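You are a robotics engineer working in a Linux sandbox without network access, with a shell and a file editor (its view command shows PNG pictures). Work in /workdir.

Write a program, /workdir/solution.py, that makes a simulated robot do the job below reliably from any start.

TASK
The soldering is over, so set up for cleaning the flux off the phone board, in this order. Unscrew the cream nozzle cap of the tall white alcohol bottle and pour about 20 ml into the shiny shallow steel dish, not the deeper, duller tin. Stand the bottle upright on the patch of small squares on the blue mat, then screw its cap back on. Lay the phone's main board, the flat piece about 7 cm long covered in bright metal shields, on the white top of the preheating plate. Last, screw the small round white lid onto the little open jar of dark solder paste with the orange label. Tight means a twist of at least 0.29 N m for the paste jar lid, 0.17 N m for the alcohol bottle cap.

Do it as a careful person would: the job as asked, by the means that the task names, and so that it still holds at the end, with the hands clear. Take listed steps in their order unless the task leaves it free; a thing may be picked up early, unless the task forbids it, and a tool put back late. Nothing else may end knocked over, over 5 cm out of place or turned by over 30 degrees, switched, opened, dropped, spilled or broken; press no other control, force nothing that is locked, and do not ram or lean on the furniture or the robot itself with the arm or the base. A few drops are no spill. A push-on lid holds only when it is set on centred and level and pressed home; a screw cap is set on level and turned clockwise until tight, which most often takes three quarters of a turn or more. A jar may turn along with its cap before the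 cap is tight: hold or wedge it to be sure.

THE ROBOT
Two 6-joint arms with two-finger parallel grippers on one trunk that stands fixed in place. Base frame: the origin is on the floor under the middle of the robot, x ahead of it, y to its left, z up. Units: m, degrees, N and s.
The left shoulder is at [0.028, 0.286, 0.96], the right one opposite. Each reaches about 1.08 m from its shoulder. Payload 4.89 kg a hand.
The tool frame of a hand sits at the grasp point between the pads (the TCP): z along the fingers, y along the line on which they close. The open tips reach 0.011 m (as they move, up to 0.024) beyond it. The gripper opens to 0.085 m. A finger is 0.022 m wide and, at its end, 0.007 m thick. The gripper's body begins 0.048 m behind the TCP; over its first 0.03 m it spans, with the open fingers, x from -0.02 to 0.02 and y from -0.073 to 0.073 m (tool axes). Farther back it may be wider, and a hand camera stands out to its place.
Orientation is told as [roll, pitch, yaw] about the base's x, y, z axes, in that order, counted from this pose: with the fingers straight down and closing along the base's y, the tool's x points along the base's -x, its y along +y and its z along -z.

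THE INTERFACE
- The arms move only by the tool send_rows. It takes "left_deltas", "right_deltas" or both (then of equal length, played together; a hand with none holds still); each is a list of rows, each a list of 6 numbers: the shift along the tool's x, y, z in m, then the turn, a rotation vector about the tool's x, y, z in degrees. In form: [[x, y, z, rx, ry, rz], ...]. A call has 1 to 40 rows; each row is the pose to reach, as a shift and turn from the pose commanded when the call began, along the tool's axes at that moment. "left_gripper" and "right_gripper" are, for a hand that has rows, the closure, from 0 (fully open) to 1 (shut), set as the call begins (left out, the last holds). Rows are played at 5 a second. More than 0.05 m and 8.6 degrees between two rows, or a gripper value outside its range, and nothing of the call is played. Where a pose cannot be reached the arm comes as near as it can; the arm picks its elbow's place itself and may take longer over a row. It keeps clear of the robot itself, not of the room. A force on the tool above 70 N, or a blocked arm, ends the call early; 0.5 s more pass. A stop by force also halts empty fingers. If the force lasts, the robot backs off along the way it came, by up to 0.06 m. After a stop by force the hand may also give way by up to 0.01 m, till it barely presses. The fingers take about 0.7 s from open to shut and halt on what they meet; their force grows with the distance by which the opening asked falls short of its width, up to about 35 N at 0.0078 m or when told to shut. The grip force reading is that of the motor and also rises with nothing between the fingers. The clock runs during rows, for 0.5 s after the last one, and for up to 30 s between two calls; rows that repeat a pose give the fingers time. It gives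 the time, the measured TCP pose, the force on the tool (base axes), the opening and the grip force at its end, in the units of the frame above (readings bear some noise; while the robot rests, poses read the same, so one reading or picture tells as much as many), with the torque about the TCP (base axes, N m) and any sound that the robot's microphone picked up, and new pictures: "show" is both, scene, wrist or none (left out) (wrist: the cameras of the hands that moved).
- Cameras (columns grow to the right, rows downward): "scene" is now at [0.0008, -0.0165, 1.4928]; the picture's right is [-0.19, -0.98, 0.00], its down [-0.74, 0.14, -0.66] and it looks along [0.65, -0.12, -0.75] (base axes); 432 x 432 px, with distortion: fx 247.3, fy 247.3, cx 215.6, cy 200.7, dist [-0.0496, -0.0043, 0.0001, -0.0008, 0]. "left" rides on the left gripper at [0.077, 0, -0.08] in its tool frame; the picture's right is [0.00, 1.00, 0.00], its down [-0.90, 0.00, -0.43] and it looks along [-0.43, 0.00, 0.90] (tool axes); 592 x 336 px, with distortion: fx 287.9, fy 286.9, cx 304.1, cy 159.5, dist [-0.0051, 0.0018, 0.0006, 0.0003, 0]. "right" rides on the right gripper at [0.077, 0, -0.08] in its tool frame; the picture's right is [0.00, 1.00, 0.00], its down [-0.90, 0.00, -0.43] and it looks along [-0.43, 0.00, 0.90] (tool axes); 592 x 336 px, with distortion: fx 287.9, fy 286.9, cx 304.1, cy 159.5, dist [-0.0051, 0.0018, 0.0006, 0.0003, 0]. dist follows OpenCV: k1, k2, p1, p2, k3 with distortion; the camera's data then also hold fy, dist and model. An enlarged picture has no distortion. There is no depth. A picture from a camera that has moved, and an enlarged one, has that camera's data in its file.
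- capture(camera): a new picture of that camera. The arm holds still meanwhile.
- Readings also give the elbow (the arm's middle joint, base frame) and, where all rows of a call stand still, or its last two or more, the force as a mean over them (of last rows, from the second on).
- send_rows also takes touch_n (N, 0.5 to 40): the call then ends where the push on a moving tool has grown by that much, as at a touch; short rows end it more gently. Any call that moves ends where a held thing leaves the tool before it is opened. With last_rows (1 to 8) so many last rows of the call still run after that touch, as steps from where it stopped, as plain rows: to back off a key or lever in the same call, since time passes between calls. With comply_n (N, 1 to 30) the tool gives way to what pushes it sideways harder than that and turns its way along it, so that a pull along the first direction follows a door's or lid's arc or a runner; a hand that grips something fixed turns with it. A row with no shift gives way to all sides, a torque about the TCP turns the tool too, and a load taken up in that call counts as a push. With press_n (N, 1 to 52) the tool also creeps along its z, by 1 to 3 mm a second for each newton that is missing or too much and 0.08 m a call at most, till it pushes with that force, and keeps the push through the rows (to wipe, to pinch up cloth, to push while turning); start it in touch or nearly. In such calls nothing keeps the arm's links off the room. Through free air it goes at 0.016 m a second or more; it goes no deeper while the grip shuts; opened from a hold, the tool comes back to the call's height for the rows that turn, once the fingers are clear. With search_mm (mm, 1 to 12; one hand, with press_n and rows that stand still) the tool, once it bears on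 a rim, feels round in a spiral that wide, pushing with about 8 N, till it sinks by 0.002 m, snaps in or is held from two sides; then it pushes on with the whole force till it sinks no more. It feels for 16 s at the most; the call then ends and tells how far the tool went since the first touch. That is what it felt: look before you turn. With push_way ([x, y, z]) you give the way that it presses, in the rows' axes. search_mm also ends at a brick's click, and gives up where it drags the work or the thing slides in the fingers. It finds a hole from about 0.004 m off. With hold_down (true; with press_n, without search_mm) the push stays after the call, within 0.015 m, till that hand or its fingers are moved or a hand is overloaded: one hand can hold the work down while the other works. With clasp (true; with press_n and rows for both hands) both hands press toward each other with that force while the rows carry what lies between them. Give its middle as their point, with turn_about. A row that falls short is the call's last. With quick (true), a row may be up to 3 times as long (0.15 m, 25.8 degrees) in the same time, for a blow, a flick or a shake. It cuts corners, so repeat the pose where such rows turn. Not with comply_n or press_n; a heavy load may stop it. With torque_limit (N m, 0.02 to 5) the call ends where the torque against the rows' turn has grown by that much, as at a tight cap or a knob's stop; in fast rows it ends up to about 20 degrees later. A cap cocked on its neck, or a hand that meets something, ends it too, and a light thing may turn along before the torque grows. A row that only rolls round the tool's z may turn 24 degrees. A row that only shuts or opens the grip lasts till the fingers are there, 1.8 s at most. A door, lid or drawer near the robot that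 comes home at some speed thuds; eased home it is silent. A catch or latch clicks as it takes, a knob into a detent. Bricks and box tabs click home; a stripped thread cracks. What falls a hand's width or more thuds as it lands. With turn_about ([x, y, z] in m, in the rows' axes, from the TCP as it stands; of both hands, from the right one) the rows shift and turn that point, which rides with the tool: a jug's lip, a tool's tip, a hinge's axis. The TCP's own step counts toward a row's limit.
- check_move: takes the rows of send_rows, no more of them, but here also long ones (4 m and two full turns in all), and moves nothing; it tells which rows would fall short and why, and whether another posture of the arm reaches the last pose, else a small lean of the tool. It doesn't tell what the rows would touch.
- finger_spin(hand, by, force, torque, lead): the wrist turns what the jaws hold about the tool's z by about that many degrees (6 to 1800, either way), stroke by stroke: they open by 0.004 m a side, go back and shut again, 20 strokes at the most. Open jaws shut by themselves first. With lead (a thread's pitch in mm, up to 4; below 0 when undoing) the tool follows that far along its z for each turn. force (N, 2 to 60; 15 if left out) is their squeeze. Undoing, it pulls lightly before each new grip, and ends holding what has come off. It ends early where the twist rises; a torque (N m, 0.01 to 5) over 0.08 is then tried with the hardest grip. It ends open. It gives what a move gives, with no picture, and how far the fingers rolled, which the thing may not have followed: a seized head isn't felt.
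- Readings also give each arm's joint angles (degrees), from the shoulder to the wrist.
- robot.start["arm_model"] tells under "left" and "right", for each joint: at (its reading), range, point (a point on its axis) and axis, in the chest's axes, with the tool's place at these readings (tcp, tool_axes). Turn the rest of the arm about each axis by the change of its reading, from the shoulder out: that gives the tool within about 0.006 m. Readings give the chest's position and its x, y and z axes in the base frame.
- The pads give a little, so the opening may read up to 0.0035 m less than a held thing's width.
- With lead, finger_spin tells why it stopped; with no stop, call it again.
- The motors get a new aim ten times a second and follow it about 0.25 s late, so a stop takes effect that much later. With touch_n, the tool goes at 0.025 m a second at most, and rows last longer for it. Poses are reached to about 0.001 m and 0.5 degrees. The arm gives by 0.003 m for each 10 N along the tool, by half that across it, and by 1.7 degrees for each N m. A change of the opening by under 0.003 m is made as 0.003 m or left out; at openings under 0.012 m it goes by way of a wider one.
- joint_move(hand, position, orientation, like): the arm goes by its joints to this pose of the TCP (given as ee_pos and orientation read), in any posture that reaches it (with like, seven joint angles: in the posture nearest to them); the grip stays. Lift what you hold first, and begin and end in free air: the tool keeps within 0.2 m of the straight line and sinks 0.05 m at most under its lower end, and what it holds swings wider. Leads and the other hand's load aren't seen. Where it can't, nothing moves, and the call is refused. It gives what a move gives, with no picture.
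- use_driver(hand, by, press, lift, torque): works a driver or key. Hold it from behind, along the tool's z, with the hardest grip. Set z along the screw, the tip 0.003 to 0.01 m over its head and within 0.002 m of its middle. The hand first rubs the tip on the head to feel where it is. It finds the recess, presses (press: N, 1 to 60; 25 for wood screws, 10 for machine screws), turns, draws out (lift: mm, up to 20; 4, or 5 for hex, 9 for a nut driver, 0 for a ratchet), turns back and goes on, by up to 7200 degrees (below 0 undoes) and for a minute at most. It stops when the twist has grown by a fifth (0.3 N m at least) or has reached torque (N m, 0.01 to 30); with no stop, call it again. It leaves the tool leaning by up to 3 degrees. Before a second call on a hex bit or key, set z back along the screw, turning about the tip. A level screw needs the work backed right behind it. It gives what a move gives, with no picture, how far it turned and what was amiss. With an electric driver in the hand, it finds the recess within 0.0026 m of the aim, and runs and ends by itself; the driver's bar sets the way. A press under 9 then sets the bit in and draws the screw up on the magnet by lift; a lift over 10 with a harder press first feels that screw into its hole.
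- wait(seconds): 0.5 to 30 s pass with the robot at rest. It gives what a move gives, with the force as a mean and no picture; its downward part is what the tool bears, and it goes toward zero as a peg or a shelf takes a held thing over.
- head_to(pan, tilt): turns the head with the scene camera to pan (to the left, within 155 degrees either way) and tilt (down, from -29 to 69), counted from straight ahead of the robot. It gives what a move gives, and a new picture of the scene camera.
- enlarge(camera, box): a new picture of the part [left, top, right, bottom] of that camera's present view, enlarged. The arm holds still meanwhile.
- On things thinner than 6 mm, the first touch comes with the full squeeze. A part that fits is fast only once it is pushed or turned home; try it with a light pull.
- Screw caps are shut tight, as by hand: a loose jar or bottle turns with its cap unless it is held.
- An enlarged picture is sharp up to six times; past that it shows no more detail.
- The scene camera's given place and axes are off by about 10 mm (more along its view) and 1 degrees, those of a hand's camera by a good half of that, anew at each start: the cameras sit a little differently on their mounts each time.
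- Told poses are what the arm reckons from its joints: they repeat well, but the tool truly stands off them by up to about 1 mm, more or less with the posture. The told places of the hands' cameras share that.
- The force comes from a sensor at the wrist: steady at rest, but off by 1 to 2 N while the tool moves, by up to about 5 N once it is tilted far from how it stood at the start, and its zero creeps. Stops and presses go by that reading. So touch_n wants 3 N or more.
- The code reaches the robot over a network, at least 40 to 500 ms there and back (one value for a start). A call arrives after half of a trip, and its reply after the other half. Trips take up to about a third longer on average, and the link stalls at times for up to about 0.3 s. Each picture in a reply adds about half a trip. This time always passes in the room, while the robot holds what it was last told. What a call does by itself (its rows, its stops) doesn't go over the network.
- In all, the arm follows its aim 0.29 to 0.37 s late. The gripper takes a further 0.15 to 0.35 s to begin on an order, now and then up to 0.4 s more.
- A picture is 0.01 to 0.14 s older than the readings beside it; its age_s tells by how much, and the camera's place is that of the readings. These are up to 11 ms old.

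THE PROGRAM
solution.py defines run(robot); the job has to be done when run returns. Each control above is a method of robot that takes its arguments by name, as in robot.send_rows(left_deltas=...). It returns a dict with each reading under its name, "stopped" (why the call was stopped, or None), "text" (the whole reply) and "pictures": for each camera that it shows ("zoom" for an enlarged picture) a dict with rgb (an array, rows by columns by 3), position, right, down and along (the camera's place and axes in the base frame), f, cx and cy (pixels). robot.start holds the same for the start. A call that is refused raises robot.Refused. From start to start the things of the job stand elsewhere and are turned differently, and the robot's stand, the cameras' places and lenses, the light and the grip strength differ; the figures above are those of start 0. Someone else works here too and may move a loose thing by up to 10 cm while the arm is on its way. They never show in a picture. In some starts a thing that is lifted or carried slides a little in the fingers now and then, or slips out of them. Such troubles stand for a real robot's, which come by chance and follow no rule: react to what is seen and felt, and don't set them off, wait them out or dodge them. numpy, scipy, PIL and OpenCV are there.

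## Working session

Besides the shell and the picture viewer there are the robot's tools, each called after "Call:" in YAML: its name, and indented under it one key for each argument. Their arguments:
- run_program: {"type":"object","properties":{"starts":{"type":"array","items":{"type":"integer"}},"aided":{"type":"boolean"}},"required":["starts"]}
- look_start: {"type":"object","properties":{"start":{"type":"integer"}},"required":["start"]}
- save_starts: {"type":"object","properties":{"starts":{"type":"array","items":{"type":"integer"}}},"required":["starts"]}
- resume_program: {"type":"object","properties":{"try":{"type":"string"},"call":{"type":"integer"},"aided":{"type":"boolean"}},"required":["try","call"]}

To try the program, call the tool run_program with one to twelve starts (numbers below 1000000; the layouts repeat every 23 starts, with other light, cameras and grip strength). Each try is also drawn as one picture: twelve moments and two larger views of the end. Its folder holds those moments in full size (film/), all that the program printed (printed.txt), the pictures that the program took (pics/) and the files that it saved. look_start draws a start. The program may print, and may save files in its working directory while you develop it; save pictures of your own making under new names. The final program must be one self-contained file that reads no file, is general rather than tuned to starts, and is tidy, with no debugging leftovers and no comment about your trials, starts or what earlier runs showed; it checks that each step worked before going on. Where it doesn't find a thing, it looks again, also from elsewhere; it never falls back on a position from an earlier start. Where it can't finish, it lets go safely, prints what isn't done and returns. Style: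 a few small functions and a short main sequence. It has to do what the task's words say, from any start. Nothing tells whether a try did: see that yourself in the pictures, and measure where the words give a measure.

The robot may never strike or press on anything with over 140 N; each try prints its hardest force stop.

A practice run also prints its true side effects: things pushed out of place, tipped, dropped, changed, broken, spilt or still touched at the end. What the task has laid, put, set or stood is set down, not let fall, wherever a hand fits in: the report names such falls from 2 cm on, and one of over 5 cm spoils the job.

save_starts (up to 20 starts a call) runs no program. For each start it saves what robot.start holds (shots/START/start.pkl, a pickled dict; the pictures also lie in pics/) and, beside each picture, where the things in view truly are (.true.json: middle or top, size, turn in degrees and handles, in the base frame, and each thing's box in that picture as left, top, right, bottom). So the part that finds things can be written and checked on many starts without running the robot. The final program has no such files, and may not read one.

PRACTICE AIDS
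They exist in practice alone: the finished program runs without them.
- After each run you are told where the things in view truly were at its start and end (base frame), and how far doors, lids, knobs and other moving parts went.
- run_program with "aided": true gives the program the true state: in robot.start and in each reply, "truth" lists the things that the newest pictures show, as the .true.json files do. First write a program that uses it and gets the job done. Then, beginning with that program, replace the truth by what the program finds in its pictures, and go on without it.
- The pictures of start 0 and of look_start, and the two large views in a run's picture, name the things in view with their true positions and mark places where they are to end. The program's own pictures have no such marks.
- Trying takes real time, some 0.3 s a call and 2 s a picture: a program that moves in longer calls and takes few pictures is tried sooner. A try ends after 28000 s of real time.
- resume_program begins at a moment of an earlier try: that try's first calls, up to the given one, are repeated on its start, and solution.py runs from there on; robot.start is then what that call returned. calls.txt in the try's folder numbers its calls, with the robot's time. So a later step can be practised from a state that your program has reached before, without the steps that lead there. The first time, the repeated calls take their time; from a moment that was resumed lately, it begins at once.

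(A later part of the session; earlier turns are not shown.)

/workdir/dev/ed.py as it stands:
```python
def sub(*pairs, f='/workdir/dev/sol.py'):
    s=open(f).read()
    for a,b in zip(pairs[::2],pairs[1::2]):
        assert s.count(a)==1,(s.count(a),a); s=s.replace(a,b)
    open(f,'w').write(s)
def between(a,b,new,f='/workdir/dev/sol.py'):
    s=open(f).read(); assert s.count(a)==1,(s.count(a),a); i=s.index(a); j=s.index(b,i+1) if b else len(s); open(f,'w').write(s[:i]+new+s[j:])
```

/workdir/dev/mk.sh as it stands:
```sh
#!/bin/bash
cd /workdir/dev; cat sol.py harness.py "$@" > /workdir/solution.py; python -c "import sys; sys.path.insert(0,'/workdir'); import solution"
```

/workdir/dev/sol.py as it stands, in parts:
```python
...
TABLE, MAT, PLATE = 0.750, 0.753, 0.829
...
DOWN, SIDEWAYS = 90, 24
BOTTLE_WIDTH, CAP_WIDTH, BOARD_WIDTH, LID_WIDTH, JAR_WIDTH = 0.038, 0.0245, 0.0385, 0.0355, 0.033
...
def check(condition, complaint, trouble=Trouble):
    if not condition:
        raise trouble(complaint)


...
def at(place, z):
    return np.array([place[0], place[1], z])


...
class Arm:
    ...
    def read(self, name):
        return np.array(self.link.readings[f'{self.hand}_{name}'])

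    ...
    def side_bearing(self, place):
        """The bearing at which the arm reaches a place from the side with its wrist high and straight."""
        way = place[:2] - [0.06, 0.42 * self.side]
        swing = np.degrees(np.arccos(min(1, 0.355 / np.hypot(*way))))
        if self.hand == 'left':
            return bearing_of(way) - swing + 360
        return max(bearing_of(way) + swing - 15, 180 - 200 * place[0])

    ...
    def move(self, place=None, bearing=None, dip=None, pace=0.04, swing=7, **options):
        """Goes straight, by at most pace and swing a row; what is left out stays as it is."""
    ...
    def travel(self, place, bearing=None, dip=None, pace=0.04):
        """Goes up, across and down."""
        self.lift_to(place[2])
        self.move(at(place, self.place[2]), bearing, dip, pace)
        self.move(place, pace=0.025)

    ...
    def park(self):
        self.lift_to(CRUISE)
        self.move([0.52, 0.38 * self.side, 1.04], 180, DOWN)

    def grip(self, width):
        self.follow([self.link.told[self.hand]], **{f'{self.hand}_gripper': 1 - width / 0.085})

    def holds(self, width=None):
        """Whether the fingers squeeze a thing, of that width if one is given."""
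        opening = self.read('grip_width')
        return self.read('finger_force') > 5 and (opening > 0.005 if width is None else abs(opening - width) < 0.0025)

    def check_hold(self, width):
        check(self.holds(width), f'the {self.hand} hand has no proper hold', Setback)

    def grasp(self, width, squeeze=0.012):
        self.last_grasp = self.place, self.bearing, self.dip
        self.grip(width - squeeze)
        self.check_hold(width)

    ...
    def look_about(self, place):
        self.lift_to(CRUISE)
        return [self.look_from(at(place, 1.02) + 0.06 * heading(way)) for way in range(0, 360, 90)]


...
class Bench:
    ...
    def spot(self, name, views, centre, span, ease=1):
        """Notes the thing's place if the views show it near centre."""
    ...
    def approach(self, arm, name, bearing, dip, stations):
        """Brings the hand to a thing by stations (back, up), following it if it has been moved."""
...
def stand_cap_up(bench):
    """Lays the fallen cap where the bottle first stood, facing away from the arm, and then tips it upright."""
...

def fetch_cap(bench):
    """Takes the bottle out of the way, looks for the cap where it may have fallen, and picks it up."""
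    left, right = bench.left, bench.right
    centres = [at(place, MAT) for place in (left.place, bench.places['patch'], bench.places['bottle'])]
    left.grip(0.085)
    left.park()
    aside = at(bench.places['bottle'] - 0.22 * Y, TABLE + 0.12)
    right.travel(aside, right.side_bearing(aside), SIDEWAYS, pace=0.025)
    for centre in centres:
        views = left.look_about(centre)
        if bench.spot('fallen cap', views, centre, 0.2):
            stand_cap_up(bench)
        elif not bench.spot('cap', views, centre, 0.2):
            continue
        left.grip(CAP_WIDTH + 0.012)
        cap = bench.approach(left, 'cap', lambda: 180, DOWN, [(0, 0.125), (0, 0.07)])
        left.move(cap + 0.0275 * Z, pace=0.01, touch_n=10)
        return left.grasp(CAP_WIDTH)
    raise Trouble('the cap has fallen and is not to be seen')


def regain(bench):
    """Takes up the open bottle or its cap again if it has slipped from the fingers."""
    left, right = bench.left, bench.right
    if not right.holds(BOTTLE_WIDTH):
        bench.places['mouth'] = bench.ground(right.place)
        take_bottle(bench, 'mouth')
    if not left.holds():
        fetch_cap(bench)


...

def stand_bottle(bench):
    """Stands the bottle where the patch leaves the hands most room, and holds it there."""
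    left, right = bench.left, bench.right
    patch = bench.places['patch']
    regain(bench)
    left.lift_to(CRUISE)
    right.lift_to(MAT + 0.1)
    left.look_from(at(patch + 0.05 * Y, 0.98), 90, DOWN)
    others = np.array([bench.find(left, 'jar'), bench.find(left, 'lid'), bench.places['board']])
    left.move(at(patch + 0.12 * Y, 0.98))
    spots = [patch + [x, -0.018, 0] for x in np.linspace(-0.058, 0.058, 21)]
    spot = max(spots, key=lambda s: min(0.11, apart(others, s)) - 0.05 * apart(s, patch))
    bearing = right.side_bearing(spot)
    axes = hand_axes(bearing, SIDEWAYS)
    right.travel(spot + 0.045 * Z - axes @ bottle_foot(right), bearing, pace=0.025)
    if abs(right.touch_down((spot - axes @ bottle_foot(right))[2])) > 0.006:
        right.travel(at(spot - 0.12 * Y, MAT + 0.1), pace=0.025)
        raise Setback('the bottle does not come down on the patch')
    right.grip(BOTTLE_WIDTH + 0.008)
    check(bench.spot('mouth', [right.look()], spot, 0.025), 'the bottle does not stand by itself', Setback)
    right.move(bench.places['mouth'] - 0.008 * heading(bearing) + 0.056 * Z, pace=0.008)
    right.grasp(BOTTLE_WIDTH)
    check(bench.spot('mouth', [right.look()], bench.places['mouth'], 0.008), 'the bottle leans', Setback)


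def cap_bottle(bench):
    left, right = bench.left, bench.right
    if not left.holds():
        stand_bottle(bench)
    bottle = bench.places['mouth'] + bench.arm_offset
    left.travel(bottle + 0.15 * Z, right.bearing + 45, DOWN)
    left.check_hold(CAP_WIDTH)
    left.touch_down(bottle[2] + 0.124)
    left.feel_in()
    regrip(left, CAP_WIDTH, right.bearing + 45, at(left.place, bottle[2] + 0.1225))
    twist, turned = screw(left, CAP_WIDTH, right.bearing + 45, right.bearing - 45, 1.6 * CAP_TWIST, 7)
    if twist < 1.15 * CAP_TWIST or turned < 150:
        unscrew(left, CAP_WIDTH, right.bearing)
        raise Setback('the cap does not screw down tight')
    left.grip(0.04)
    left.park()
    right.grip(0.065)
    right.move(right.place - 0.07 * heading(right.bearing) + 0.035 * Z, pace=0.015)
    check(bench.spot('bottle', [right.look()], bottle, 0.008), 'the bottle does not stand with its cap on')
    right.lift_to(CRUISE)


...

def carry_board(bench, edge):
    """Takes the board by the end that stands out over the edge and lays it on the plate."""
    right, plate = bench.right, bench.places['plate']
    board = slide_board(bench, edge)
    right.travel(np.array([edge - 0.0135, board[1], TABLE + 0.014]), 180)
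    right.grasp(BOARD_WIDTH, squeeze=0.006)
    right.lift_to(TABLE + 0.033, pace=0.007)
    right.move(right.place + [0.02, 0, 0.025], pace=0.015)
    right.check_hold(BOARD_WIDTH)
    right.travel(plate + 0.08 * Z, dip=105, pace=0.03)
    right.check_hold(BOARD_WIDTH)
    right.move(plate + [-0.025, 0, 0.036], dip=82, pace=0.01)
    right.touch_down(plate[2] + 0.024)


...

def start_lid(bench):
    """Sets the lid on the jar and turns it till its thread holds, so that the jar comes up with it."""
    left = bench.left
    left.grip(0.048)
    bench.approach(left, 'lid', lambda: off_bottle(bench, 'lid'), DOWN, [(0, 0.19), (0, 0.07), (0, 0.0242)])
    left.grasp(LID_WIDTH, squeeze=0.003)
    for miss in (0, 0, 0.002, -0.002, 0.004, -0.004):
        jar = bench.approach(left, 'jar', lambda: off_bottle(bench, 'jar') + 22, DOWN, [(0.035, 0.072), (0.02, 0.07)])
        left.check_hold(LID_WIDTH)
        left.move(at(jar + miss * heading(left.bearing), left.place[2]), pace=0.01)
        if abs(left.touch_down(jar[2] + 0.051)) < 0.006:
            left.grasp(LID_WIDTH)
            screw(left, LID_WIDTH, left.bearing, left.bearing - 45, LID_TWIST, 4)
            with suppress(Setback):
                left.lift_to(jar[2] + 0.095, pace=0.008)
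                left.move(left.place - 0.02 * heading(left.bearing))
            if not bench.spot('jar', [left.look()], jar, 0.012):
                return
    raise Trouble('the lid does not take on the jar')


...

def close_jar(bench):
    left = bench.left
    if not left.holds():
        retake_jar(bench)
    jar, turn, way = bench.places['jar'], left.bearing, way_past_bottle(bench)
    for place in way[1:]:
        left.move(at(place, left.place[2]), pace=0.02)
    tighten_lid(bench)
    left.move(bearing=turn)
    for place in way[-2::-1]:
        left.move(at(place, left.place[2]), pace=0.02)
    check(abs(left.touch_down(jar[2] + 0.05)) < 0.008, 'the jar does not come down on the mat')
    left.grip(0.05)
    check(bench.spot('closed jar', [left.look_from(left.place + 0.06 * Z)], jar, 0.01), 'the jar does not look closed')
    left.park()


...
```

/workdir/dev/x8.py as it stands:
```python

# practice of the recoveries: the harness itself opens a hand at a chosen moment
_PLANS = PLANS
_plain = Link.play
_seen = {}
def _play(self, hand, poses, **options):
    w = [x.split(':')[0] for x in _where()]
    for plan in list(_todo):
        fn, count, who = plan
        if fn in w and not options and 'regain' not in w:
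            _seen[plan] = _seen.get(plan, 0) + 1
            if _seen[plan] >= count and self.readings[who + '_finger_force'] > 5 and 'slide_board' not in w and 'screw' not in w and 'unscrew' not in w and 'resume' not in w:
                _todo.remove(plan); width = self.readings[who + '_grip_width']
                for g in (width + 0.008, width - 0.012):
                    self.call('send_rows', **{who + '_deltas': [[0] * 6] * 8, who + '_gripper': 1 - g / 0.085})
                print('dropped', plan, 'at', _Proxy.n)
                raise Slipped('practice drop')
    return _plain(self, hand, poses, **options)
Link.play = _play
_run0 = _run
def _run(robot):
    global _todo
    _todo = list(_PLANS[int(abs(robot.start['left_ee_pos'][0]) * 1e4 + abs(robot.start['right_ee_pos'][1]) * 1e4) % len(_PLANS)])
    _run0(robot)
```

```bash
cd /workdir/dev; python - <<'E'
from ed import *
between("def fetch_cap(bench):","def regain(bench)",'''def fetch_cap(bench):
    """Takes the bottle out of the way, looks for the cap on the clear part of the bench, and picks it up."""
    left, right = bench.left, bench.right
    clear, aside = bench.places['patch'] - 0.07 * Y, at(bench.places['bottle'] - 0.22 * Y, TABLE + 0.12)
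    left.grip(0.085)
    left.park()
    right.travel(aside, right.side_bearing(aside), SIDEWAYS, pace=0.025)
    views = left.look_about(clear + 0.1 * Y) + left.look_about(clear - 0.08 * Y)
    if bench.spot('fallen cap', views, clear, 0.2):
        stand_cap_up(bench)
    else:
        check(bench.spot('cap', views, clear, 0.2), 'the cap has fallen and is not to be seen')
    left.grip(CAP_WIDTH + 0.012)
    cap = bench.approach(left, 'cap', lambda: 180, DOWN, [(0, 0.125), (0, 0.07)])
    left.move(cap + 0.0275 * Z, pace=0.01, touch_n=10)
    left.grasp(CAP_WIDTH)


''')
sub("abs(opening - width) < 0.0025","abs(opening - width) < 0.002","def check_hold(self, width):","def check_hold(self, width=None):")
s=open('sol.py').read().replace('right.check_hold(BOARD_WIDTH)','right.check_hold()').replace('left.check_hold(CAP_WIDTH)','left.check_hold()'); open('sol.py','w').write(s)
P=[[('line_up',1,'left'), ('carry_board',19,'right'), ('start_lid',6,'left'), ('close_jar',2,'left')],
[('line_up',4,'right'), ('carry_board',20,'right'), ('start_lid',7,'left'), ('close_jar',26,'left')],
[('stand_bottle',2,'left'), ('carry_board',19,'right'), ('start_lid',5,'left'), ('close_jar',2,'left')],
[('stand_bottle',6,'right'), ('carry_board',18,'right'), ('start_lid',6,'left'), ('close_jar',1,'left')],
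[('line_up',3,'left'), ('carry_board',19,'right'), ('start_lid',6,'left'), ('close_jar',1,'left')]]
open('x9.py','w').write(open('x8.py').read().replace('= PLANS','= '+repr(P)))
E
./mk.sh x9.py; grep -n check_hold sol.py
```

```text
435:    def check_hold(self, width=None):
441:        self.check_hold(width)
638:    arm.check_hold(BOTTLE_WIDTH)
734:    left.check_hold()
803:    right.check_hold()
805:    right.check_hold()
837:        left.check_hold(LID_WIDTH)
```

Call:
run_program:
  starts: [118,119,120,121,124,125]
  aided: true

```text
start 118: the program ran to its end; ended at 142 s after 89 calls; force stops 0; side effects: alcohol bottle/cap tipped; alcohol bottle is still touched; picture: runs/034_start118/film.png
truly, at the start (base frame, m): alcohol bottle middle [0.635, -0.011, 0.803], turned 0.0 degrees; steel dipping dish middle [0.629, 0.08, 0.764], turned -127.0 degrees; mat screw grid top [0.549, 0.174, 0.753], turned -90.0 degrees; phone main board middle [0.475, -0.062, 0.751], turned 124.0 degrees; preheating plate top top [0.805, -0.06, 0.829], turned -90.0 degrees; solder paste jar middle [0.425, 0.165, 0.769], turned 52.0 degrees; alcohol bottle cap middle [0.635, -0.011, 0.865], turned 0.0 degrees; scrap tin middle [0.655, -0.16, 0.768], turned -90.0 degrees; scrap shield middle [0.643, -0.153, 0.755], turned -120.0 degrees; scrap shield middle [0.655, -0.174, 0.755], turned 0.0 degrees; scrap shield middle [0.667, -0.153, 0.755], turned 120.0 degrees; plate temperature dial middle [0.72, -0.084, 0.779], turned to 0.0 degrees (shut 0.0, open 270.0); preheating plate switch middle [0.717, -0.14, 0.775], turned to -0.0 degrees (shut 0.0, open 44.0); marker pen middle [0.653, 0.272, 0.757], turned -1.0 degrees; phone battery middle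 [0.567, 0.32, 0.76], turned -91.0 degrees; opened phone middle [0.579, 0.318, 0.757], turned -91.0 degrees
truly, at the end (base frame, m): alcohol bottle middle [0.634, -0.01, 0.803], turned 1.0 degrees; steel dipping dish middle [0.629, 0.08, 0.764], turned -127.0 degrees; mat screw grid top [0.549, 0.174, 0.753], turned -90.0 degrees; phone main board middle [0.475, -0.062, 0.751], turned 124.0 degrees; preheating plate top top [0.805, -0.06, 0.829], turned -90.0 degrees; solder paste jar middle [0.425, 0.165, 0.769], turned 52.0 degrees; plate temperature dial middle [0.72, -0.084, 0.779], turned to 0.0 degrees (shut 0.0, open 270.0); scrap tin middle [0.655, -0.16, 0.768], turned -90.0 degrees; preheating plate switch middle [0.717, -0.14, 0.775], turned to -0.0 degrees (shut 0.0, open 44.0); alcohol bottle cap middle [0.679, 0.133, 0.764], turned -49.0 degrees; preheating plate middle [0.804, -0.06, 0.789], turned -90.0 degrees; preheating plate cord middle [0.781, 0.106, 0.766]; marker pen middle [0.653, 0.272, 0.757], turned -1.0 degrees; iron stand middle [0.735, 0.265, 0.772], turned -90.0 degrees; preheating plate plug middle [0.875, 0.14, 0.792], turned -90.0 degrees; paste jar lid middle [0.52, 0.24, 0.757], turned -90.0 degrees
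truly, parts that move: plate temperature dial turns from 0 (shut) to 270 (open) degrees: 0 at the start, 0 to 0 on the way, 0 at the end; preheating plate switch turns from 0 (shut) to 44 (open) degrees: -0 at the start, -0 to -0 on the way, -0 at the end; tweezers arm turns from 0 (shut) to 3 (open) degrees: -0 at the start, -0 to -0 on the way, -0 at the end
dropped ('line_up', 1, 'left') at 89
EXC NameError("name 'Slipped' is not defined") ['run:931', 'persist:41', 'pour:686', 'line_up:667', 'travel:406', 'move:397', '<genexpr>:397', 'follow:388', '_play:1000']

start 119: the program ran to its end; ended at 233 s after 138 calls; force stops 0; side effects: alcohol bottle/cap tipped; alcohol bottle is still touched; picture: runs/034_start119/film.png
truly, at the start (base frame, m): alcohol bottle middle [0.618, -0.045, 0.803], turned -49.0 degrees; steel dipping dish middle [0.518, -0.038, 0.764], turned -166.0 degrees; mat screw grid top [0.599, 0.124, 0.753], turned -90.0 degrees; phone main board middle [0.607, -0.112, 0.751], turned -17.0 degrees; preheating plate top top [0.855, -0.11, 0.829], turned -90.0 degrees; solder paste jar middle [0.662, 0.127, 0.768], turned 52.0 degrees; scrap tin middle [0.705, -0.21, 0.768], turned -90.0 degrees; preheating plate switch middle [0.767, -0.19, 0.775], turned to -0.0 degrees (shut 0.0, open 44.0); scrap shield middle [0.705, -0.224, 0.755], turned 0.0 degrees; scrap shield middle [0.693, -0.203, 0.755], turned -120.0 degrees; scrap shield middle [0.717, -0.203, 0.755], turned 120.0 degrees; alcohol bottle cap middle [0.618, -0.045, 0.865], turned -49.0 degrees; plate temperature dial middle [0.77, -0.134, 0.779], turned to 0.0 degrees (shut 0.0, open 270.0); preheating plate middle [0.854, -0.11, 0.789], turned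 -90.0 degrees; paste jar lid middle [0.57, 0.19, 0.757], turned -90.0 degrees; stencil case middle [0.512, 0.25, 0.754], turned -90.0 degrees
truly, at the end (base frame, m): alcohol bottle middle [0.513, -0.055, 0.85], turned -48.0 degrees; steel dipping dish middle [0.518, -0.038, 0.764], turned -166.0 degrees; mat screw grid top [0.599, 0.124, 0.753], turned -90.0 degrees; phone main board middle [0.607, -0.112, 0.751], turned -17.0 degrees; preheating plate top top [0.855, -0.11, 0.829], turned -90.0 degrees; solder paste jar middle [0.662, 0.127, 0.768], turned 52.0 degrees; alcohol bottle cap middle [0.476, 0.212, 0.762], turned 8.0 degrees; stencil case middle [0.512, 0.25, 0.754], turned -90.0 degrees; paste jar lid middle [0.57, 0.19, 0.757], turned -90.0 degrees; plastic pry pick middle [0.545, 0.25, 0.753], turned -90.0 degrees; flux syringe cap middle [0.529, 0.31, 0.762], turned 118.0 degrees; earpiece speaker middle [0.554, 0.298, 0.754], turned -89.0 degrees; grey screwdriver middle [0.529, 0.343, 0.761], turned 125.0 degrees; scrap tin middle [0.705, -0.21, 0.768], turned -90.0 degrees; phone battery middle [0.617, 0.27, 0.76], turned -91.0 degrees; flux syringe middle [0.562, 0.328, 0.762], turned 118.0 degrees
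truly, parts that move: preheating plate switch turns from 0 (shut) to 44 (open) degrees: -0 at the start, -0 to -0 on the way, -0 at the end; plate temperature dial turns from 0 (shut) to 270 (open) degrees: 0 at the start, 0 to 0 on the way, 0 at the end; tweezers arm turns from 0 (shut) to 3 (open) degrees: -0 at the start, -0 to -0 on the way, -0 at the end
dropped ('stand_bottle', 2, 'left') at 138
EXC NameError("name 'Slipped' is not defined") ['run:931', 'persist:41', 'stand_bottle:710', 'look_from:452', 'move:397', '<genexpr>:397', 'follow:388', '_play:1000']

start 120: the program ran to its end; ended at 176 s after 93 calls; force stops 0; side effects: alcohol bottle/cap tipped; alcohol bottle is still touched; alcohol bottle/cap is still touched; picture: runs/034_start120/film.png
truly, at the start (base frame, m): alcohol bottle middle [0.433, -0.089, 0.803], turned -21.0 degrees; steel dipping dish middle [0.611, -0.041, 0.764], turned -105.0 degrees; mat screw grid top [0.549, 0.124, 0.753], turned -90.0 degrees; phone main board middle [0.489, -0.151, 0.751], turned -43.0 degrees; preheating plate top top [0.805, -0.11, 0.829], turned -90.0 degrees; solder paste jar middle [0.592, 0.14, 0.768], turned 8.0 degrees; phone battery middle [0.567, 0.27, 0.76], turned -91.0 degrees; opened phone middle [0.579, 0.268, 0.757], turned -91.0 degrees; flux syringe middle [0.512, 0.328, 0.762], turned 118.0 degrees; paste jar lid middle [0.52, 0.19, 0.757], turned -90.0 degrees; marker pen cap middle [0.653, 0.272, 0.757], turned -1.0 degrees; earpiece speaker middle [0.504, 0.298, 0.754], turned -89.0 degrees; flux syringe cap middle [0.479, 0.31, 0.762], turned 118.0 degrees; vibration motor middle [0.631, 0.307, 0.754], turned -90.0 degrees; flex cable middle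 [0.583, 0.339, 0.755], turned -90.0 degrees; plastic pry pick middle [0.495, 0.25, 0.753], turned -90.0 degrees
truly, at the end (base frame, m): alcohol bottle middle [0.432, -0.09, 0.803], turned -21.0 degrees; steel dipping dish middle [0.611, -0.041, 0.764], turned -105.0 degrees; mat screw grid top [0.549, 0.124, 0.753], turned -90.0 degrees; phone main board middle [0.489, -0.151, 0.751], turned -43.0 degrees; preheating plate top top [0.805, -0.11, 0.829], turned -90.0 degrees; solder paste jar middle [0.592, 0.14, 0.768], turned 8.0 degrees; alcohol bottle cap middle [0.571, 0.162, 0.968], turned 141.0 degrees; paste jar lid middle [0.52, 0.19, 0.757], turned -90.0 degrees; marker pen middle [0.653, 0.222, 0.757], turned -1.0 degrees; phone battery middle [0.567, 0.27, 0.76], turned -91.0 degrees; opened phone middle [0.579, 0.268, 0.757], turned -91.0 degrees; plastic pry pick middle [0.495, 0.25, 0.753], turned -90.0 degrees; marker pen cap middle [0.653, 0.272, 0.757], turned -1.0 degrees; purple screwdriver middle [0.671, 0.253, 0.757], turned 2.0 degrees; stencil case middle [0.462, 0.25, 0.754], turned -90.0 degrees; tweezers arm middle [0.677, 0.261, 0.757], turned to -0.0 degrees (shut 0.0, open 3.0)
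truly, parts that move: plate temperature dial turns from 0 (shut) to 270 (open) degrees: 0 at the start, 0 to 0 on the way, 0 at the end; preheating plate switch turns from 0 (shut) to 44 (open) degrees: -0 at the start, -0 to -0 on the way, -0 at the end; tweezers arm turns from 0 (shut) to 3 (open) degrees: -0 at the start, -0 to -0 on the way, -0 at the end
dropped ('line_up', 4, 'right') at 93
EXC NameError("name 'Slipped' is not defined") ['run:931', 'persist:41', 'pour:686', 'line_up:670', 'travel:405', 'lift_to:401', 'move:397', '<genexpr>:397', 'follow:388', '_play:1000']

start 121: the program ran to its end; ended at 126 s after 82 calls; force stops 0; side effects: alcohol bottle/cap tipped; alcohol bottle is still touched; picture: runs/034_start121/film.png
truly, at the start (base frame, m): alcohol bottle middle [0.53, 0.085, 0.803], turned 5.0 degrees; steel dipping dish middle [0.639, 0.078, 0.764], turned -107.0 degrees; mat screw grid top [0.549, 0.174, 0.753], turned -90.0 degrees; phone main board middle [0.589, -0.022, 0.751], turned 110.0 degrees; preheating plate top top [0.805, -0.06, 0.829], turned -90.0 degrees; solder paste jar middle [0.537, 0.187, 0.768], turned -155.0 degrees; alcohol bottle cap middle [0.53, 0.085, 0.865], turned 5.0 degrees; phone battery middle [0.567, 0.32, 0.76], turned -91.0 degrees; paste jar lid middle [0.52, 0.24, 0.757], turned -90.0 degrees; plastic pry pick middle [0.495, 0.3, 0.753], turned -90.0 degrees; opened phone middle [0.579, 0.318, 0.757], turned -91.0 degrees; earpiece speaker middle [0.504, 0.348, 0.754], turned -89.0 degrees; flux syringe cap middle [0.479, 0.36, 0.762], turned 118.0 degrees; stencil case middle [0.462, 0.3, 0.754], turned -90.0 degrees; flux syringe middle [0.512, 0.378, 0.762],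 turned 118.0 degrees; preheating plate switch middle [0.717, -0.14, 0.775], turned to -0.0 degrees (shut 0.0, open 44.0)
truly, at the end (base frame, m): alcohol bottle middle [0.53, 0.085, 0.803], turned 5.0 degrees; steel dipping dish middle [0.639, 0.078, 0.764], turned -107.0 degrees; mat screw grid top [0.549, 0.174, 0.753], turned -90.0 degrees; phone main board middle [0.589, -0.022, 0.751], turned 110.0 degrees; preheating plate top top [0.805, -0.06, 0.829], turned -90.0 degrees; solder paste jar middle [0.537, 0.187, 0.768], turned -155.0 degrees; paste jar lid middle [0.52, 0.24, 0.757], turned -90.0 degrees; alcohol bottle cap middle [0.491, 0.265, 0.762], turned 122.0 degrees; marker pen middle [0.653, 0.272, 0.757], turned -1.0 degrees; plastic pry pick middle [0.495, 0.3, 0.753], turned -90.0 degrees; stencil case middle [0.462, 0.3, 0.754], turned -90.0 degrees; phone battery middle [0.567, 0.32, 0.76], turned -91.0 degrees; opened phone middle [0.579, 0.318, 0.757], turned -91.0 degrees; preheating plate cord middle [0.781, 0.106, 0.766]; earpiece speaker middle [0.504, 0.348, 0.754], turned -89.0 degrees; flux syringe cap middle [0.479, 0.36, 0.762], turned 118.0 degrees
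truly, parts that move: preheating plate switch turns from 0 (shut) to 44 (open) degrees: -0 at the start, -0 to -0 on the way, -0 at the end; plate temperature dial turns from 0 (shut) to 270 (open) degrees: 0 at the start, 0 to 0 on the way, 0 at the end; tweezers arm turns from 0 (shut) to 3 (open) degrees: -0 at the start, -0 to -0 on the way, -0 at the end
dropped ('line_up', 1, 'left') at 82
EXC NameError("name 'Slipped' is not defined") ['run:931', 'persist:41', 'pour:686', 'line_up:667', 'travel:406', 'move:397', '<genexpr>:397', 'follow:388', '_play:1000']

start 124: the program ran to its end; ended at 224 s after 136 calls; force stops 0; side effects: alcohol bottle/cap tipped; alcohol bottle is still touched; picture: runs/034_start124/film.png
truly, at the start (base frame, m): alcohol bottle middle [0.538, 0.07, 0.803], turned -177.0 degrees; steel dipping dish middle [0.565, -0.062, 0.764], turned 170.0 degrees; mat screw grid top [0.549, 0.174, 0.753], turned -90.0 degrees; phone main board middle [0.47, -0.06, 0.751], turned -44.0 degrees; preheating plate top top [0.805, -0.06, 0.829], turned -90.0 degrees; solder paste jar middle [0.455, 0.146, 0.768], turned 55.0 degrees; flux syringe middle [0.512, 0.378, 0.762], turned 118.0 degrees; flex cable middle [0.583, 0.389, 0.755], turned -90.0 degrees; charging board middle [0.577, 0.414, 0.754], turned -90.0 degrees; dark sim tray middle [0.602, 0.435, 0.756], turned -90.0 degrees; coin motor middle [0.616, 0.405, 0.754], turned -90.0 degrees; rear camera middle [0.615, 0.425, 0.755], turned -90.0 degrees; green film scrap middle [0.587, 0.444, 0.753], turned -90.0 degrees; phone battery middle [0.567, 0.32, 0.76], turned -91.0 degrees; steel spatula middle [0.558, 0.457, 0.755], turned 128.0 degrees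; proximity sensor middle [0.634, 0.387, 0.754], turned -90.0 degrees
truly, at the end (base frame, m): alcohol bottle middle [0.56, -0.081, 0.849], turned 168.0 degrees; steel dipping dish middle [0.565, -0.062, 0.764], turned 170.0 degrees; mat screw grid top [0.549, 0.174, 0.753], turned -90.0 degrees; phone main board middle [0.47, -0.06, 0.751], turned -44.0 degrees; preheating plate top top [0.805, -0.06, 0.829], turned -90.0 degrees; solder paste jar middle [0.455, 0.146, 0.768], turned 55.0 degrees; scrap tin middle [0.655, -0.16, 0.768], turned -90.0 degrees; plate temperature dial middle [0.72, -0.084, 0.779], turned to 0.0 degrees (shut 0.0, open 270.0); preheating plate switch middle [0.717, -0.14, 0.775], turned to -0.0 degrees (shut 0.0, open 44.0); alcohol bottle cap middle [0.532, 0.142, 0.762], turned 16.0 degrees; paste jar lid middle [0.52, 0.24, 0.757], turned -90.0 degrees; plastic pry pick middle [0.495, 0.3, 0.753], turned -90.0 degrees; preheating plate middle [0.804, -0.06, 0.789], turned -90.0 degrees; marker pen middle [0.653, 0.272, 0.757], turned -1.0 degrees; stencil case middle [0.462, 0.3, 0.754], turned -90.0 degrees; phone battery middle [0.567, 0.32, 0.76], turned -91.0 degrees
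truly, parts that move: preheating plate switch turns from 0 (shut) to 44 (open) degrees: -0 at the start, -0 to -0 on the way, -0 at the end; plate temperature dial turns from 0 (shut) to 270 (open) degrees: 0 at the start, 0 to 0 on the way, 0 at the end; tweezers arm turns from 0 (shut) to 3 (open) degrees: -0 at the start, -0 to -0 on the way, -0 at the end
dropped ('stand_bottle', 2, 'left') at 136
EXC NameError("name 'Slipped' is not defined") ['run:931', 'persist:41', 'stand_bottle:710', 'look_from:452', 'move:397', '<genexpr>:397', 'follow:388', '_play:1000']

start 125: the program ran to its end; ended at 268 s after 144 calls; force stops 0; side effects: alcohol bottle is still touched; alcohol bottle/cap is still touched; picture: runs/034_start125/film.png
truly, at the start (base frame, m): alcohol bottle middle [0.38, -0.072, 0.803], turned 25.0 degrees; steel dipping dish middle [0.563, -0.102, 0.764], turned -120.0 degrees; mat screw grid top [0.499, 0.074, 0.753], turned -90.0 degrees; phone main board middle [0.514, -0.246, 0.751], turned -146.0 degrees; preheating plate top top [0.755, -0.16, 0.829], turned -90.0 degrees; solder paste jar middle [0.55, 0.094, 0.768], turned -33.0 degrees; marker pen cap middle [0.603, 0.222, 0.757], turned -1.0 degrees; tweezers arm middle [0.627, 0.211, 0.757], turned to -0.0 degrees (shut 0.0, open 3.0); purple screwdriver middle [0.621, 0.203, 0.757], turned 2.0 degrees; marker pen middle [0.603, 0.172, 0.757], turned -1.0 degrees; tweezers middle [0.627, 0.218, 0.754], turned -177.0 degrees; vibration motor middle [0.581, 0.257, 0.754], turned -90.0 degrees; scrap tin middle [0.605, -0.26, 0.768], turned -90.0 degrees; iron stand middle [0.685, 0.165, 0.772], turned -90.0 degrees; preheating plate switch middle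 [0.667, -0.24, 0.775], turned to -0.0 degrees (shut 0.0, open 44.0); opened phone middle [0.529, 0.218, 0.757], turned -91.0 degrees
truly, at the end (base frame, m): alcohol bottle middle [0.444, 0.055, 0.806], turned 14.0 degrees; steel dipping dish middle [0.563, -0.102, 0.764], turned -120.0 degrees; mat screw grid top [0.499, 0.074, 0.753], turned -90.0 degrees; phone main board middle [0.514, -0.246, 0.751], turned -146.0 degrees; preheating plate top top [0.755, -0.16, 0.829], turned -90.0 degrees; solder paste jar middle [0.55, 0.094, 0.768], turned -33.0 degrees; alcohol bottle cap middle [0.5, 0.193, 0.976], turned -34.0 degrees; paste jar lid middle [0.47, 0.14, 0.757], turned -90.0 degrees; plastic pry pick middle [0.445, 0.2, 0.753], turned -90.0 degrees; stencil case middle [0.412, 0.2, 0.754], turned -90.0 degrees; phone battery middle [0.517, 0.22, 0.76], turned -91.0 degrees; opened phone middle [0.529, 0.218, 0.757], turned -91.0 degrees; marker pen middle [0.603, 0.172, 0.757], turned -1.0 degrees; earpiece speaker middle [0.454, 0.248, 0.754], turned -89.0 degrees; flux syringe cap middle [0.429, 0.26, 0.762], turned 118.0 degrees; flux syringe middle [0.462, 0.278, 0.762], turned 118.0 degrees
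truly, parts that move: tweezers arm turns from 0 (shut) to 3 (open) degrees: -0 at the start, -0 to -0 on the way, -0 at the end; preheating plate switch turns from 0 (shut) to 44 (open) degrees: -0 at the start, -0 to -0 on the way, -0 at the end; focus knob turns from -300 (shut) to 300 (open) degrees: -0.2 at the start, -0.2 to -0.2 on the way, -0.2 at the end; plate temperature dial turns from 0 (shut) to 270 (open) degrees: 0 at the start, 0 to 0 on the way, 0 at the end
dropped ('stand_bottle', 6, 'right') at 144
EXC NameError("name 'Slipped' is not defined") ['run:931', 'persist:41', 'stand_bottle:717', 'travel:407', 'move:397', '<genexpr>:397', 'follow:388', '_play:1000']
```

```bash
cd /workdir/dev; sed -i 's/Slipped/Setback/' x8.py x9.py; ./mk.sh x9.py; python -m pyflakes /workdir/solution.py 2>&1 | head; grep -c Slipped /workdir/solution.py; cat > names.py <<'E'
import ast,builtins,sys,symtable
src=open(sys.argv[1]).read(); top=symtable.symtable(src,'s','exec'); defined={s.get_name() for s in top.get_symbols() if s.is_assigned() or s.is_imported() or s.is_namespace()}
used=set()
def walk(t):
    for s in t.get_symbols():
        if s.is_global() and s.is_assigned(): defined.add(s.get_name())
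        if s.is_referenced() and (s.is_global() or t is top): used.add(s.get_name())
    for c in t.get_children(): walk(c)
walk(top)
print('undefined',used-defined-set(dir(builtins)),'unused',defined-used)
E
python names.py /workdir/solution.py; echo 'python /workdir/dev/names.py /workdir/solution.py' >> mk.sh
```

```text
python3.13: No module named pyflakes
0
undefined set() unused set()
```

Call:
run_program:
  starts: [119,120,121,124,125]
  aided: true

```text
start 119: the program ran to its end; ended at 778 s after 488 calls; force stops 0; side effects: alcohol bottle/cap was dropped, not set down; paste jar/cap was dropped, not set down; picture: runs/035_start119/film.png
truly, at the start (base frame, m): alcohol bottle middle [0.618, -0.045, 0.803], turned -49.0 degrees; steel dipping dish middle [0.518, -0.038, 0.764], turned -166.0 degrees; mat screw grid top [0.599, 0.124, 0.753], turned -90.0 degrees; phone main board middle [0.607, -0.112, 0.751], turned -17.0 degrees; preheating plate top top [0.855, -0.11, 0.829], turned -90.0 degrees; solder paste jar middle [0.662, 0.127, 0.768], turned 52.0 degrees; scrap tin middle [0.705, -0.21, 0.768], turned -90.0 degrees; preheating plate switch middle [0.767, -0.19, 0.775], turned to -0.0 degrees (shut 0.0, open 44.0); scrap shield middle [0.705, -0.224, 0.755], turned 0.0 degrees; scrap shield middle [0.693, -0.203, 0.755], turned -120.0 degrees; scrap shield middle [0.717, -0.203, 0.755], turned 120.0 degrees; alcohol bottle cap middle [0.618, -0.045, 0.865], turned -49.0 degrees; plate temperature dial middle [0.77, -0.134, 0.779], turned to 0.0 degrees (shut 0.0, open 270.0); preheating plate middle [0.854, -0.11, 0.789], turned -90.0 degrees; paste jar lid middle [0.57, 0.19, 0.757], turned -90.0 degrees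; stencil case middle [0.512, 0.25, 0.754], turned -90.0 degrees
truly, at the end (base frame, m): alcohol bottle middle [0.537, 0.108, 0.806], turned -35.0 degrees; steel dipping dish middle [0.518, -0.038, 0.764], turned -166.0 degrees; mat screw grid top [0.599, 0.124, 0.753], turned -90.0 degrees; phone main board middle [0.846, -0.111, 0.83], turned 89.0 degrees; preheating plate top top [0.855, -0.11, 0.829], turned -90.0 degrees; solder paste jar middle [0.663, 0.128, 0.768], turned -11.0 degrees; grey screwdriver middle [0.529, 0.343, 0.761], turned 125.0 degrees; toothbrush middle [0.525, 0.417, 0.758], turned 129.0 degrees; flux syringe middle [0.562, 0.328, 0.762], turned 118.0 degrees; flux syringe cap middle [0.529, 0.31, 0.762], turned 118.0 degrees; crumpled tissue middle [0.6, 0.44, 0.76]; earpiece speaker middle [0.554, 0.298, 0.754], turned -89.0 degrees; flex cable middle [0.633, 0.339, 0.755], turned -90.0 degrees; stencil case middle [0.512, 0.25, 0.754], turned -90.0 degrees; plastic pry pick middle [0.545, 0.25, 0.753], turned -90.0 degrees; phone battery middle [0.617, 0.27, 0.76], turned -91.0 degrees
truly, parts that move: preheating plate switch turns from 0 (shut) to 44 (open) degrees: -0 at the start, -0 to -0 on the way, -0 at the end; plate temperature dial turns from 0 (shut) to 270 (open) degrees: 0 at the start, 0 to 0 on the way, 0 at the end; tweezers arm turns from 0 (shut) to 3 (open) degrees: -0 at the start, -0 to -0 on the way, -0 at the end
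dropped ('stand_bottle', 2, 'left') at 136
dropped ('carry_board', 19, 'right') at 332
dropped ('start_lid', 5, 'left') at 380
dropped ('close_jar', 2, 'left') at 433
The bench is set up.

start 120: the program ran to its end; ended at 354 s after 192 calls; force stops 0; side effects: alcohol bottle tipped; spilled 12 ml or g; something was spilt; picture: runs/035_start120/film.png
truly, at the start (base frame, m): alcohol bottle middle [0.433, -0.089, 0.803], turned -21.0 degrees; steel dipping dish middle [0.611, -0.041, 0.764], turned -105.0 degrees; mat screw grid top [0.549, 0.124, 0.753], turned -90.0 degrees; phone main board middle [0.489, -0.151, 0.751], turned -43.0 degrees; preheating plate top top [0.805, -0.11, 0.829], turned -90.0 degrees; solder paste jar middle [0.592, 0.14, 0.768], turned 8.0 degrees; phone battery middle [0.567, 0.27, 0.76], turned -91.0 degrees; opened phone middle [0.579, 0.268, 0.757], turned -91.0 degrees; flux syringe middle [0.512, 0.328, 0.762], turned 118.0 degrees; paste jar lid middle [0.52, 0.19, 0.757], turned -90.0 degrees; marker pen cap middle [0.653, 0.272, 0.757], turned -1.0 degrees; earpiece speaker middle [0.504, 0.298, 0.754], turned -89.0 degrees; flux syringe cap middle [0.479, 0.31, 0.762], turned 118.0 degrees; vibration motor middle [0.631, 0.307, 0.754], turned -90.0 degrees; flex cable middle [0.583, 0.339, 0.755], turned -90.0 degrees; plastic pry pick middle [0.495, 0.25, 0.753], turned -90.0 degrees
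truly, at the end (base frame, m): steel dipping dish middle [0.611, -0.041, 0.764], turned -105.0 degrees; mat screw grid top [0.549, 0.124, 0.753], turned -90.0 degrees; phone main board middle [0.489, -0.151, 0.751], turned -43.0 degrees; preheating plate top top [0.805, -0.11, 0.829], turned -90.0 degrees; solder paste jar middle [0.592, 0.14, 0.768], turned 8.0 degrees; flux syringe middle [0.512, 0.328, 0.762], turned 118.0 degrees; crumpled tissue middle [0.55, 0.44, 0.76]; toothbrush middle [0.475, 0.417, 0.758], turned 129.0 degrees; grey screwdriver middle [0.479, 0.343, 0.761], turned 125.0 degrees; flex cable middle [0.583, 0.339, 0.755], turned -90.0 degrees; phone battery middle [0.567, 0.27, 0.76], turned -91.0 degrees; opened phone middle [0.579, 0.268, 0.757], turned -91.0 degrees; focus knob middle [0.611, 0.674, 0.965], turned to -0.2 degrees (shut -300.0, open 300.0); plastic pry pick middle [0.495, 0.25, 0.753], turned -90.0 degrees; loudspeaker module middle [0.646, 0.442, 0.754], turned -90.0 degrees; shield plate middle [0.657, 0.403, 0.754], turned -90.0 degrees
truly, parts that move: plate temperature dial turns from 0 (shut) to 270 (open) degrees: 0 at the start, 0 to 0 on the way, 0 at the end; preheating plate switch turns from 0 (shut) to 44 (open) degrees: -0 at the start, -0 to -0 on the way, -0 at the end; tweezers arm turns from 0 (shut) to 3 (open) degrees: -0 at the start, -0 to -0 on the way, -0 at the end; focus knob turns from -300 (shut) to 300 (open) degrees: -0.2 at the start, -0.2 to -0.2 on the way, -0.2 at the end
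dropped ('line_up', 4, 'right') at 164
Stopped: the mouth is not to be seen. Not done: pour, stand bottle, cap bottle, lay board, start lid, close jar
AT 182 ['persist:41', 'pour:685', 'regain:631', 'take_bottle:574', 'approach:523', 'find:505', 'check:35']

start 121: the program ran to its end; ended at 626 s after 406 calls; force stops 0; side effects: paste jar/cap was dropped, not set down; main board was dropped, not set down; alcohol bottle/cap was dropped, not set down; picture: runs/035_start121/film.png
truly, at the start (base frame, m): alcohol bottle middle [0.53, 0.085, 0.803], turned 5.0 degrees; steel dipping dish middle [0.639, 0.078, 0.764], turned -107.0 degrees; mat screw grid top [0.549, 0.174, 0.753], turned -90.0 degrees; phone main board middle [0.589, -0.022, 0.751], turned 110.0 degrees; preheating plate top top [0.805, -0.06, 0.829], turned -90.0 degrees; solder paste jar middle [0.537, 0.187, 0.768], turned -155.0 degrees; alcohol bottle cap middle [0.53, 0.085, 0.865], turned 5.0 degrees; phone battery middle [0.567, 0.32, 0.76], turned -91.0 degrees; paste jar lid middle [0.52, 0.24, 0.757], turned -90.0 degrees; plastic pry pick middle [0.495, 0.3, 0.753], turned -90.0 degrees; opened phone middle [0.579, 0.318, 0.757], turned -91.0 degrees; earpiece speaker middle [0.504, 0.348, 0.754], turned -89.0 degrees; flux syringe cap middle [0.479, 0.36, 0.762], turned 118.0 degrees; stencil case middle [0.462, 0.3, 0.754], turned -90.0 degrees; flux syringe middle [0.512, 0.378, 0.762], turned 118.0 degrees; preheating plate switch middle [0.717, -0.14, 0.775], turned to -0.0 degrees (shut 0.0, open 44.0)
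truly, at the end (base frame, m): alcohol bottle middle [0.609, 0.156, 0.806], turned 10.0 degrees; steel dipping dish middle [0.639, 0.078, 0.764], turned -107.0 degrees; mat screw grid top [0.549, 0.174, 0.753], turned -90.0 degrees; phone main board middle [0.804, -0.062, 0.83], turned 90.0 degrees; preheating plate top top [0.805, -0.06, 0.829], turned -90.0 degrees; solder paste jar middle [0.537, 0.187, 0.768], turned -155.0 degrees; flux syringe middle [0.512, 0.378, 0.762], turned 118.0 degrees; grey screwdriver middle [0.479, 0.393, 0.761], turned 125.0 degrees; earpiece speaker middle [0.504, 0.348, 0.754], turned -89.0 degrees; phone battery middle [0.567, 0.32, 0.76], turned -91.0 degrees; flex cable middle [0.583, 0.389, 0.755], turned -90.0 degrees; charging board middle [0.577, 0.414, 0.754], turned -90.0 degrees; opened phone middle [0.579, 0.318, 0.757], turned -91.0 degrees; alcohol bottle cap middle [0.609, 0.156, 0.868], turned 152.0 degrees; plastic pry pick middle [0.495, 0.3, 0.753], turned -90.0 degrees; toothbrush middle [0.475, 0.467, 0.758], turned 129.0 degrees
truly, parts that move: preheating plate switch turns from 0 (shut) to 44 (open) degrees: -0 at the start, -0 to -0 on the way, -0 at the end; plate temperature dial turns from 0 (shut) to 270 (open) degrees: 0 at the start, 0 to 0 on the way, 0 at the end; tweezers arm turns from 0 (shut) to 3 (open) degrees: -0 at the start, -0 to -0 on the way, -0 at the end
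dropped ('line_up', 1, 'left') at 89
dropped ('carry_board', 19, 'right') at 314
dropped ('start_lid', 6, 'left') at 382
Stopped: the lid is not to be seen. Not done: start lid, close jar
AT 400 ['persist:41', 'start_lid:833', 'approach:523', 'find:505', 'check:35']

start 124: the program ran to its end; ended at 753 s after 486 calls; force stops 0; side effects: none; picture: runs/035_start124/film.png
truly, at the start (base frame, m): alcohol bottle middle [0.538, 0.07, 0.803], turned -177.0 degrees; steel dipping dish middle [0.565, -0.062, 0.764], turned 170.0 degrees; mat screw grid top [0.549, 0.174, 0.753], turned -90.0 degrees; phone main board middle [0.47, -0.06, 0.751], turned -44.0 degrees; preheating plate top top [0.805, -0.06, 0.829], turned -90.0 degrees; solder paste jar middle [0.455, 0.146, 0.768], turned 55.0 degrees; flux syringe middle [0.512, 0.378, 0.762], turned 118.0 degrees; flex cable middle [0.583, 0.389, 0.755], turned -90.0 degrees; charging board middle [0.577, 0.414, 0.754], turned -90.0 degrees; dark sim tray middle [0.602, 0.435, 0.756], turned -90.0 degrees; coin motor middle [0.616, 0.405, 0.754], turned -90.0 degrees; rear camera middle [0.615, 0.425, 0.755], turned -90.0 degrees; green film scrap middle [0.587, 0.444, 0.753], turned -90.0 degrees; phone battery middle [0.567, 0.32, 0.76], turned -91.0 degrees; steel spatula middle [0.558, 0.457, 0.755], turned 128.0 degrees; proximity sensor middle [0.634, 0.387, 0.754], turned -90.0 degrees
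truly, at the end (base frame, m): alcohol bottle middle [0.596, 0.155, 0.806], turned -171.0 degrees; steel dipping dish middle [0.565, -0.062, 0.764], turned 170.0 degrees; mat screw grid top [0.549, 0.174, 0.753], turned -90.0 degrees; phone main board middle [0.806, -0.063, 0.83], turned 92.0 degrees; preheating plate top top [0.805, -0.06, 0.829], turned -90.0 degrees; solder paste jar middle [0.455, 0.146, 0.768], turned 12.0 degrees; flux syringe middle [0.512, 0.378, 0.762], turned 118.0 degrees; flux syringe cap middle [0.479, 0.36, 0.762], turned 118.0 degrees; grey screwdriver middle [0.479, 0.393, 0.761], turned 125.0 degrees; earpiece speaker middle [0.504, 0.348, 0.754], turned -89.0 degrees; phone battery middle [0.567, 0.32, 0.76], turned -91.0 degrees; flex cable middle [0.583, 0.389, 0.755], turned -90.0 degrees; charging board middle [0.577, 0.414, 0.754], turned -90.0 degrees; alcohol bottle cap middle [0.596, 0.155, 0.868], turned -173.0 degrees; opened phone middle [0.579, 0.318, 0.757], turned -91.0 degrees; plastic pry pick middle [0.495, 0.3, 0.753], turned -90.0 degrees
truly, parts that move: preheating plate switch turns from 0 (shut) to 44 (open) degrees: -0 at the start, -0 to -0 on the way, -0 at the end; plate temperature dial turns from 0 (shut) to 270 (open) degrees: 0 at the start, 0 to 0 on the way, 0 at the end; tweezers arm turns from 0 (shut) to 3 (open) degrees: -0 at the start, -0 to -0 on the way, -0 at the end
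dropped ('stand_bottle', 2, 'left') at 134
dropped ('carry_board', 19, 'right') at 329
dropped ('start_lid', 5, 'left') at 377
dropped ('close_jar', 2, 'left') at 430
The bench is set up.

start 125: the program ran to its end; ended at 319 s after 175 calls; force stops 0; side effects: alcohol bottle tipped; spilled 18 ml or g; something was spilt; picture: runs/035_start125/film.png
truly, at the start (base frame, m): alcohol bottle middle [0.38, -0.072, 0.803], turned 25.0 degrees; steel dipping dish middle [0.563, -0.102, 0.764], turned -120.0 degrees; mat screw grid top [0.499, 0.074, 0.753], turned -90.0 degrees; phone main board middle [0.514, -0.246, 0.751], turned -146.0 degrees; preheating plate top top [0.755, -0.16, 0.829], turned -90.0 degrees; solder paste jar middle [0.55, 0.094, 0.768], turned -33.0 degrees; marker pen cap middle [0.603, 0.222, 0.757], turned -1.0 degrees; tweezers arm middle [0.627, 0.211, 0.757], turned to -0.0 degrees (shut 0.0, open 3.0); purple screwdriver middle [0.621, 0.203, 0.757], turned 2.0 degrees; marker pen middle [0.603, 0.172, 0.757], turned -1.0 degrees; tweezers middle [0.627, 0.218, 0.754], turned -177.0 degrees; vibration motor middle [0.581, 0.257, 0.754], turned -90.0 degrees; scrap tin middle [0.605, -0.26, 0.768], turned -90.0 degrees; iron stand middle [0.685, 0.165, 0.772], turned -90.0 degrees; preheating plate switch middle [0.667, -0.24, 0.775], turned to -0.0 degrees (shut 0.0, open 44.0); opened phone middle [0.529, 0.218, 0.757], turned -91.0 degrees
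truly, at the end (base frame, m): alcohol bottle middle [0.587, -0.029, 0.78], turned -29.0 degrees; steel dipping dish middle [0.563, -0.102, 0.764], turned -120.0 degrees; mat screw grid top [0.499, 0.074, 0.753], turned -90.0 degrees; phone main board middle [0.514, -0.246, 0.751], turned -146.0 degrees; preheating plate top top [0.755, -0.16, 0.829], turned -90.0 degrees; solder paste jar middle [0.55, 0.094, 0.768], turned -33.0 degrees; focus knob middle [0.561, 0.624, 0.965], turned to -0.2 degrees (shut -300.0, open 300.0); crumpled tissue middle [0.5, 0.39, 0.76]; toothbrush middle [0.425, 0.367, 0.758], turned 129.0 degrees; flex cable middle [0.533, 0.289, 0.755], turned -90.0 degrees; flux syringe middle [0.462, 0.278, 0.762], turned 118.0 degrees; steel pry card middle [0.596, 0.435, 0.753], turned -89.0 degrees; black screwdriver middle [0.544, 0.534, 0.768], turned -174.0 degrees; clear dust cap middle [0.631, 0.469, 0.771], turned -85.0 degrees; pry card sleeve middle [0.636, 0.431, 0.758], turned -90.0 degrees; iron temperature dial middle [0.685, 0.456, 0.787], turned to 180.0 degrees (shut 0.0, open 270.0)
truly, parts that move: tweezers arm turns from 0 (shut) to 3 (open) degrees: -0 at the start, -0 to -0 on the way, -0 at the end; preheating plate switch turns from 0 (shut) to 44 (open) degrees: -0 at the start, -0 to -0 on the way, -0 at the end; focus knob turns from -300 (shut) to 300 (open) degrees: -0.2 at the start, -0.2 to -0.2 on the way, -0.2 at the end; plate temperature dial turns from 0 (shut) to 270 (open) degrees: 0 at the start, 0 to 0 on the way, 0 at the end; iron temperature dial turns from 0 (shut) to 270 (open) degrees: 180 at the start, 180 to 180 on the way, 180 at the end
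dropped ('stand_bottle', 6, 'right') at 144
Stopped: the mouth is not to be seen. Not done: stand bottle, cap bottle, lay board, start lid, close jar
AT 162 ['persist:41', 'stand_bottle:707', 'regain:631', 'take_bottle:574', 'approach:523', 'find:505', 'check:35']
```

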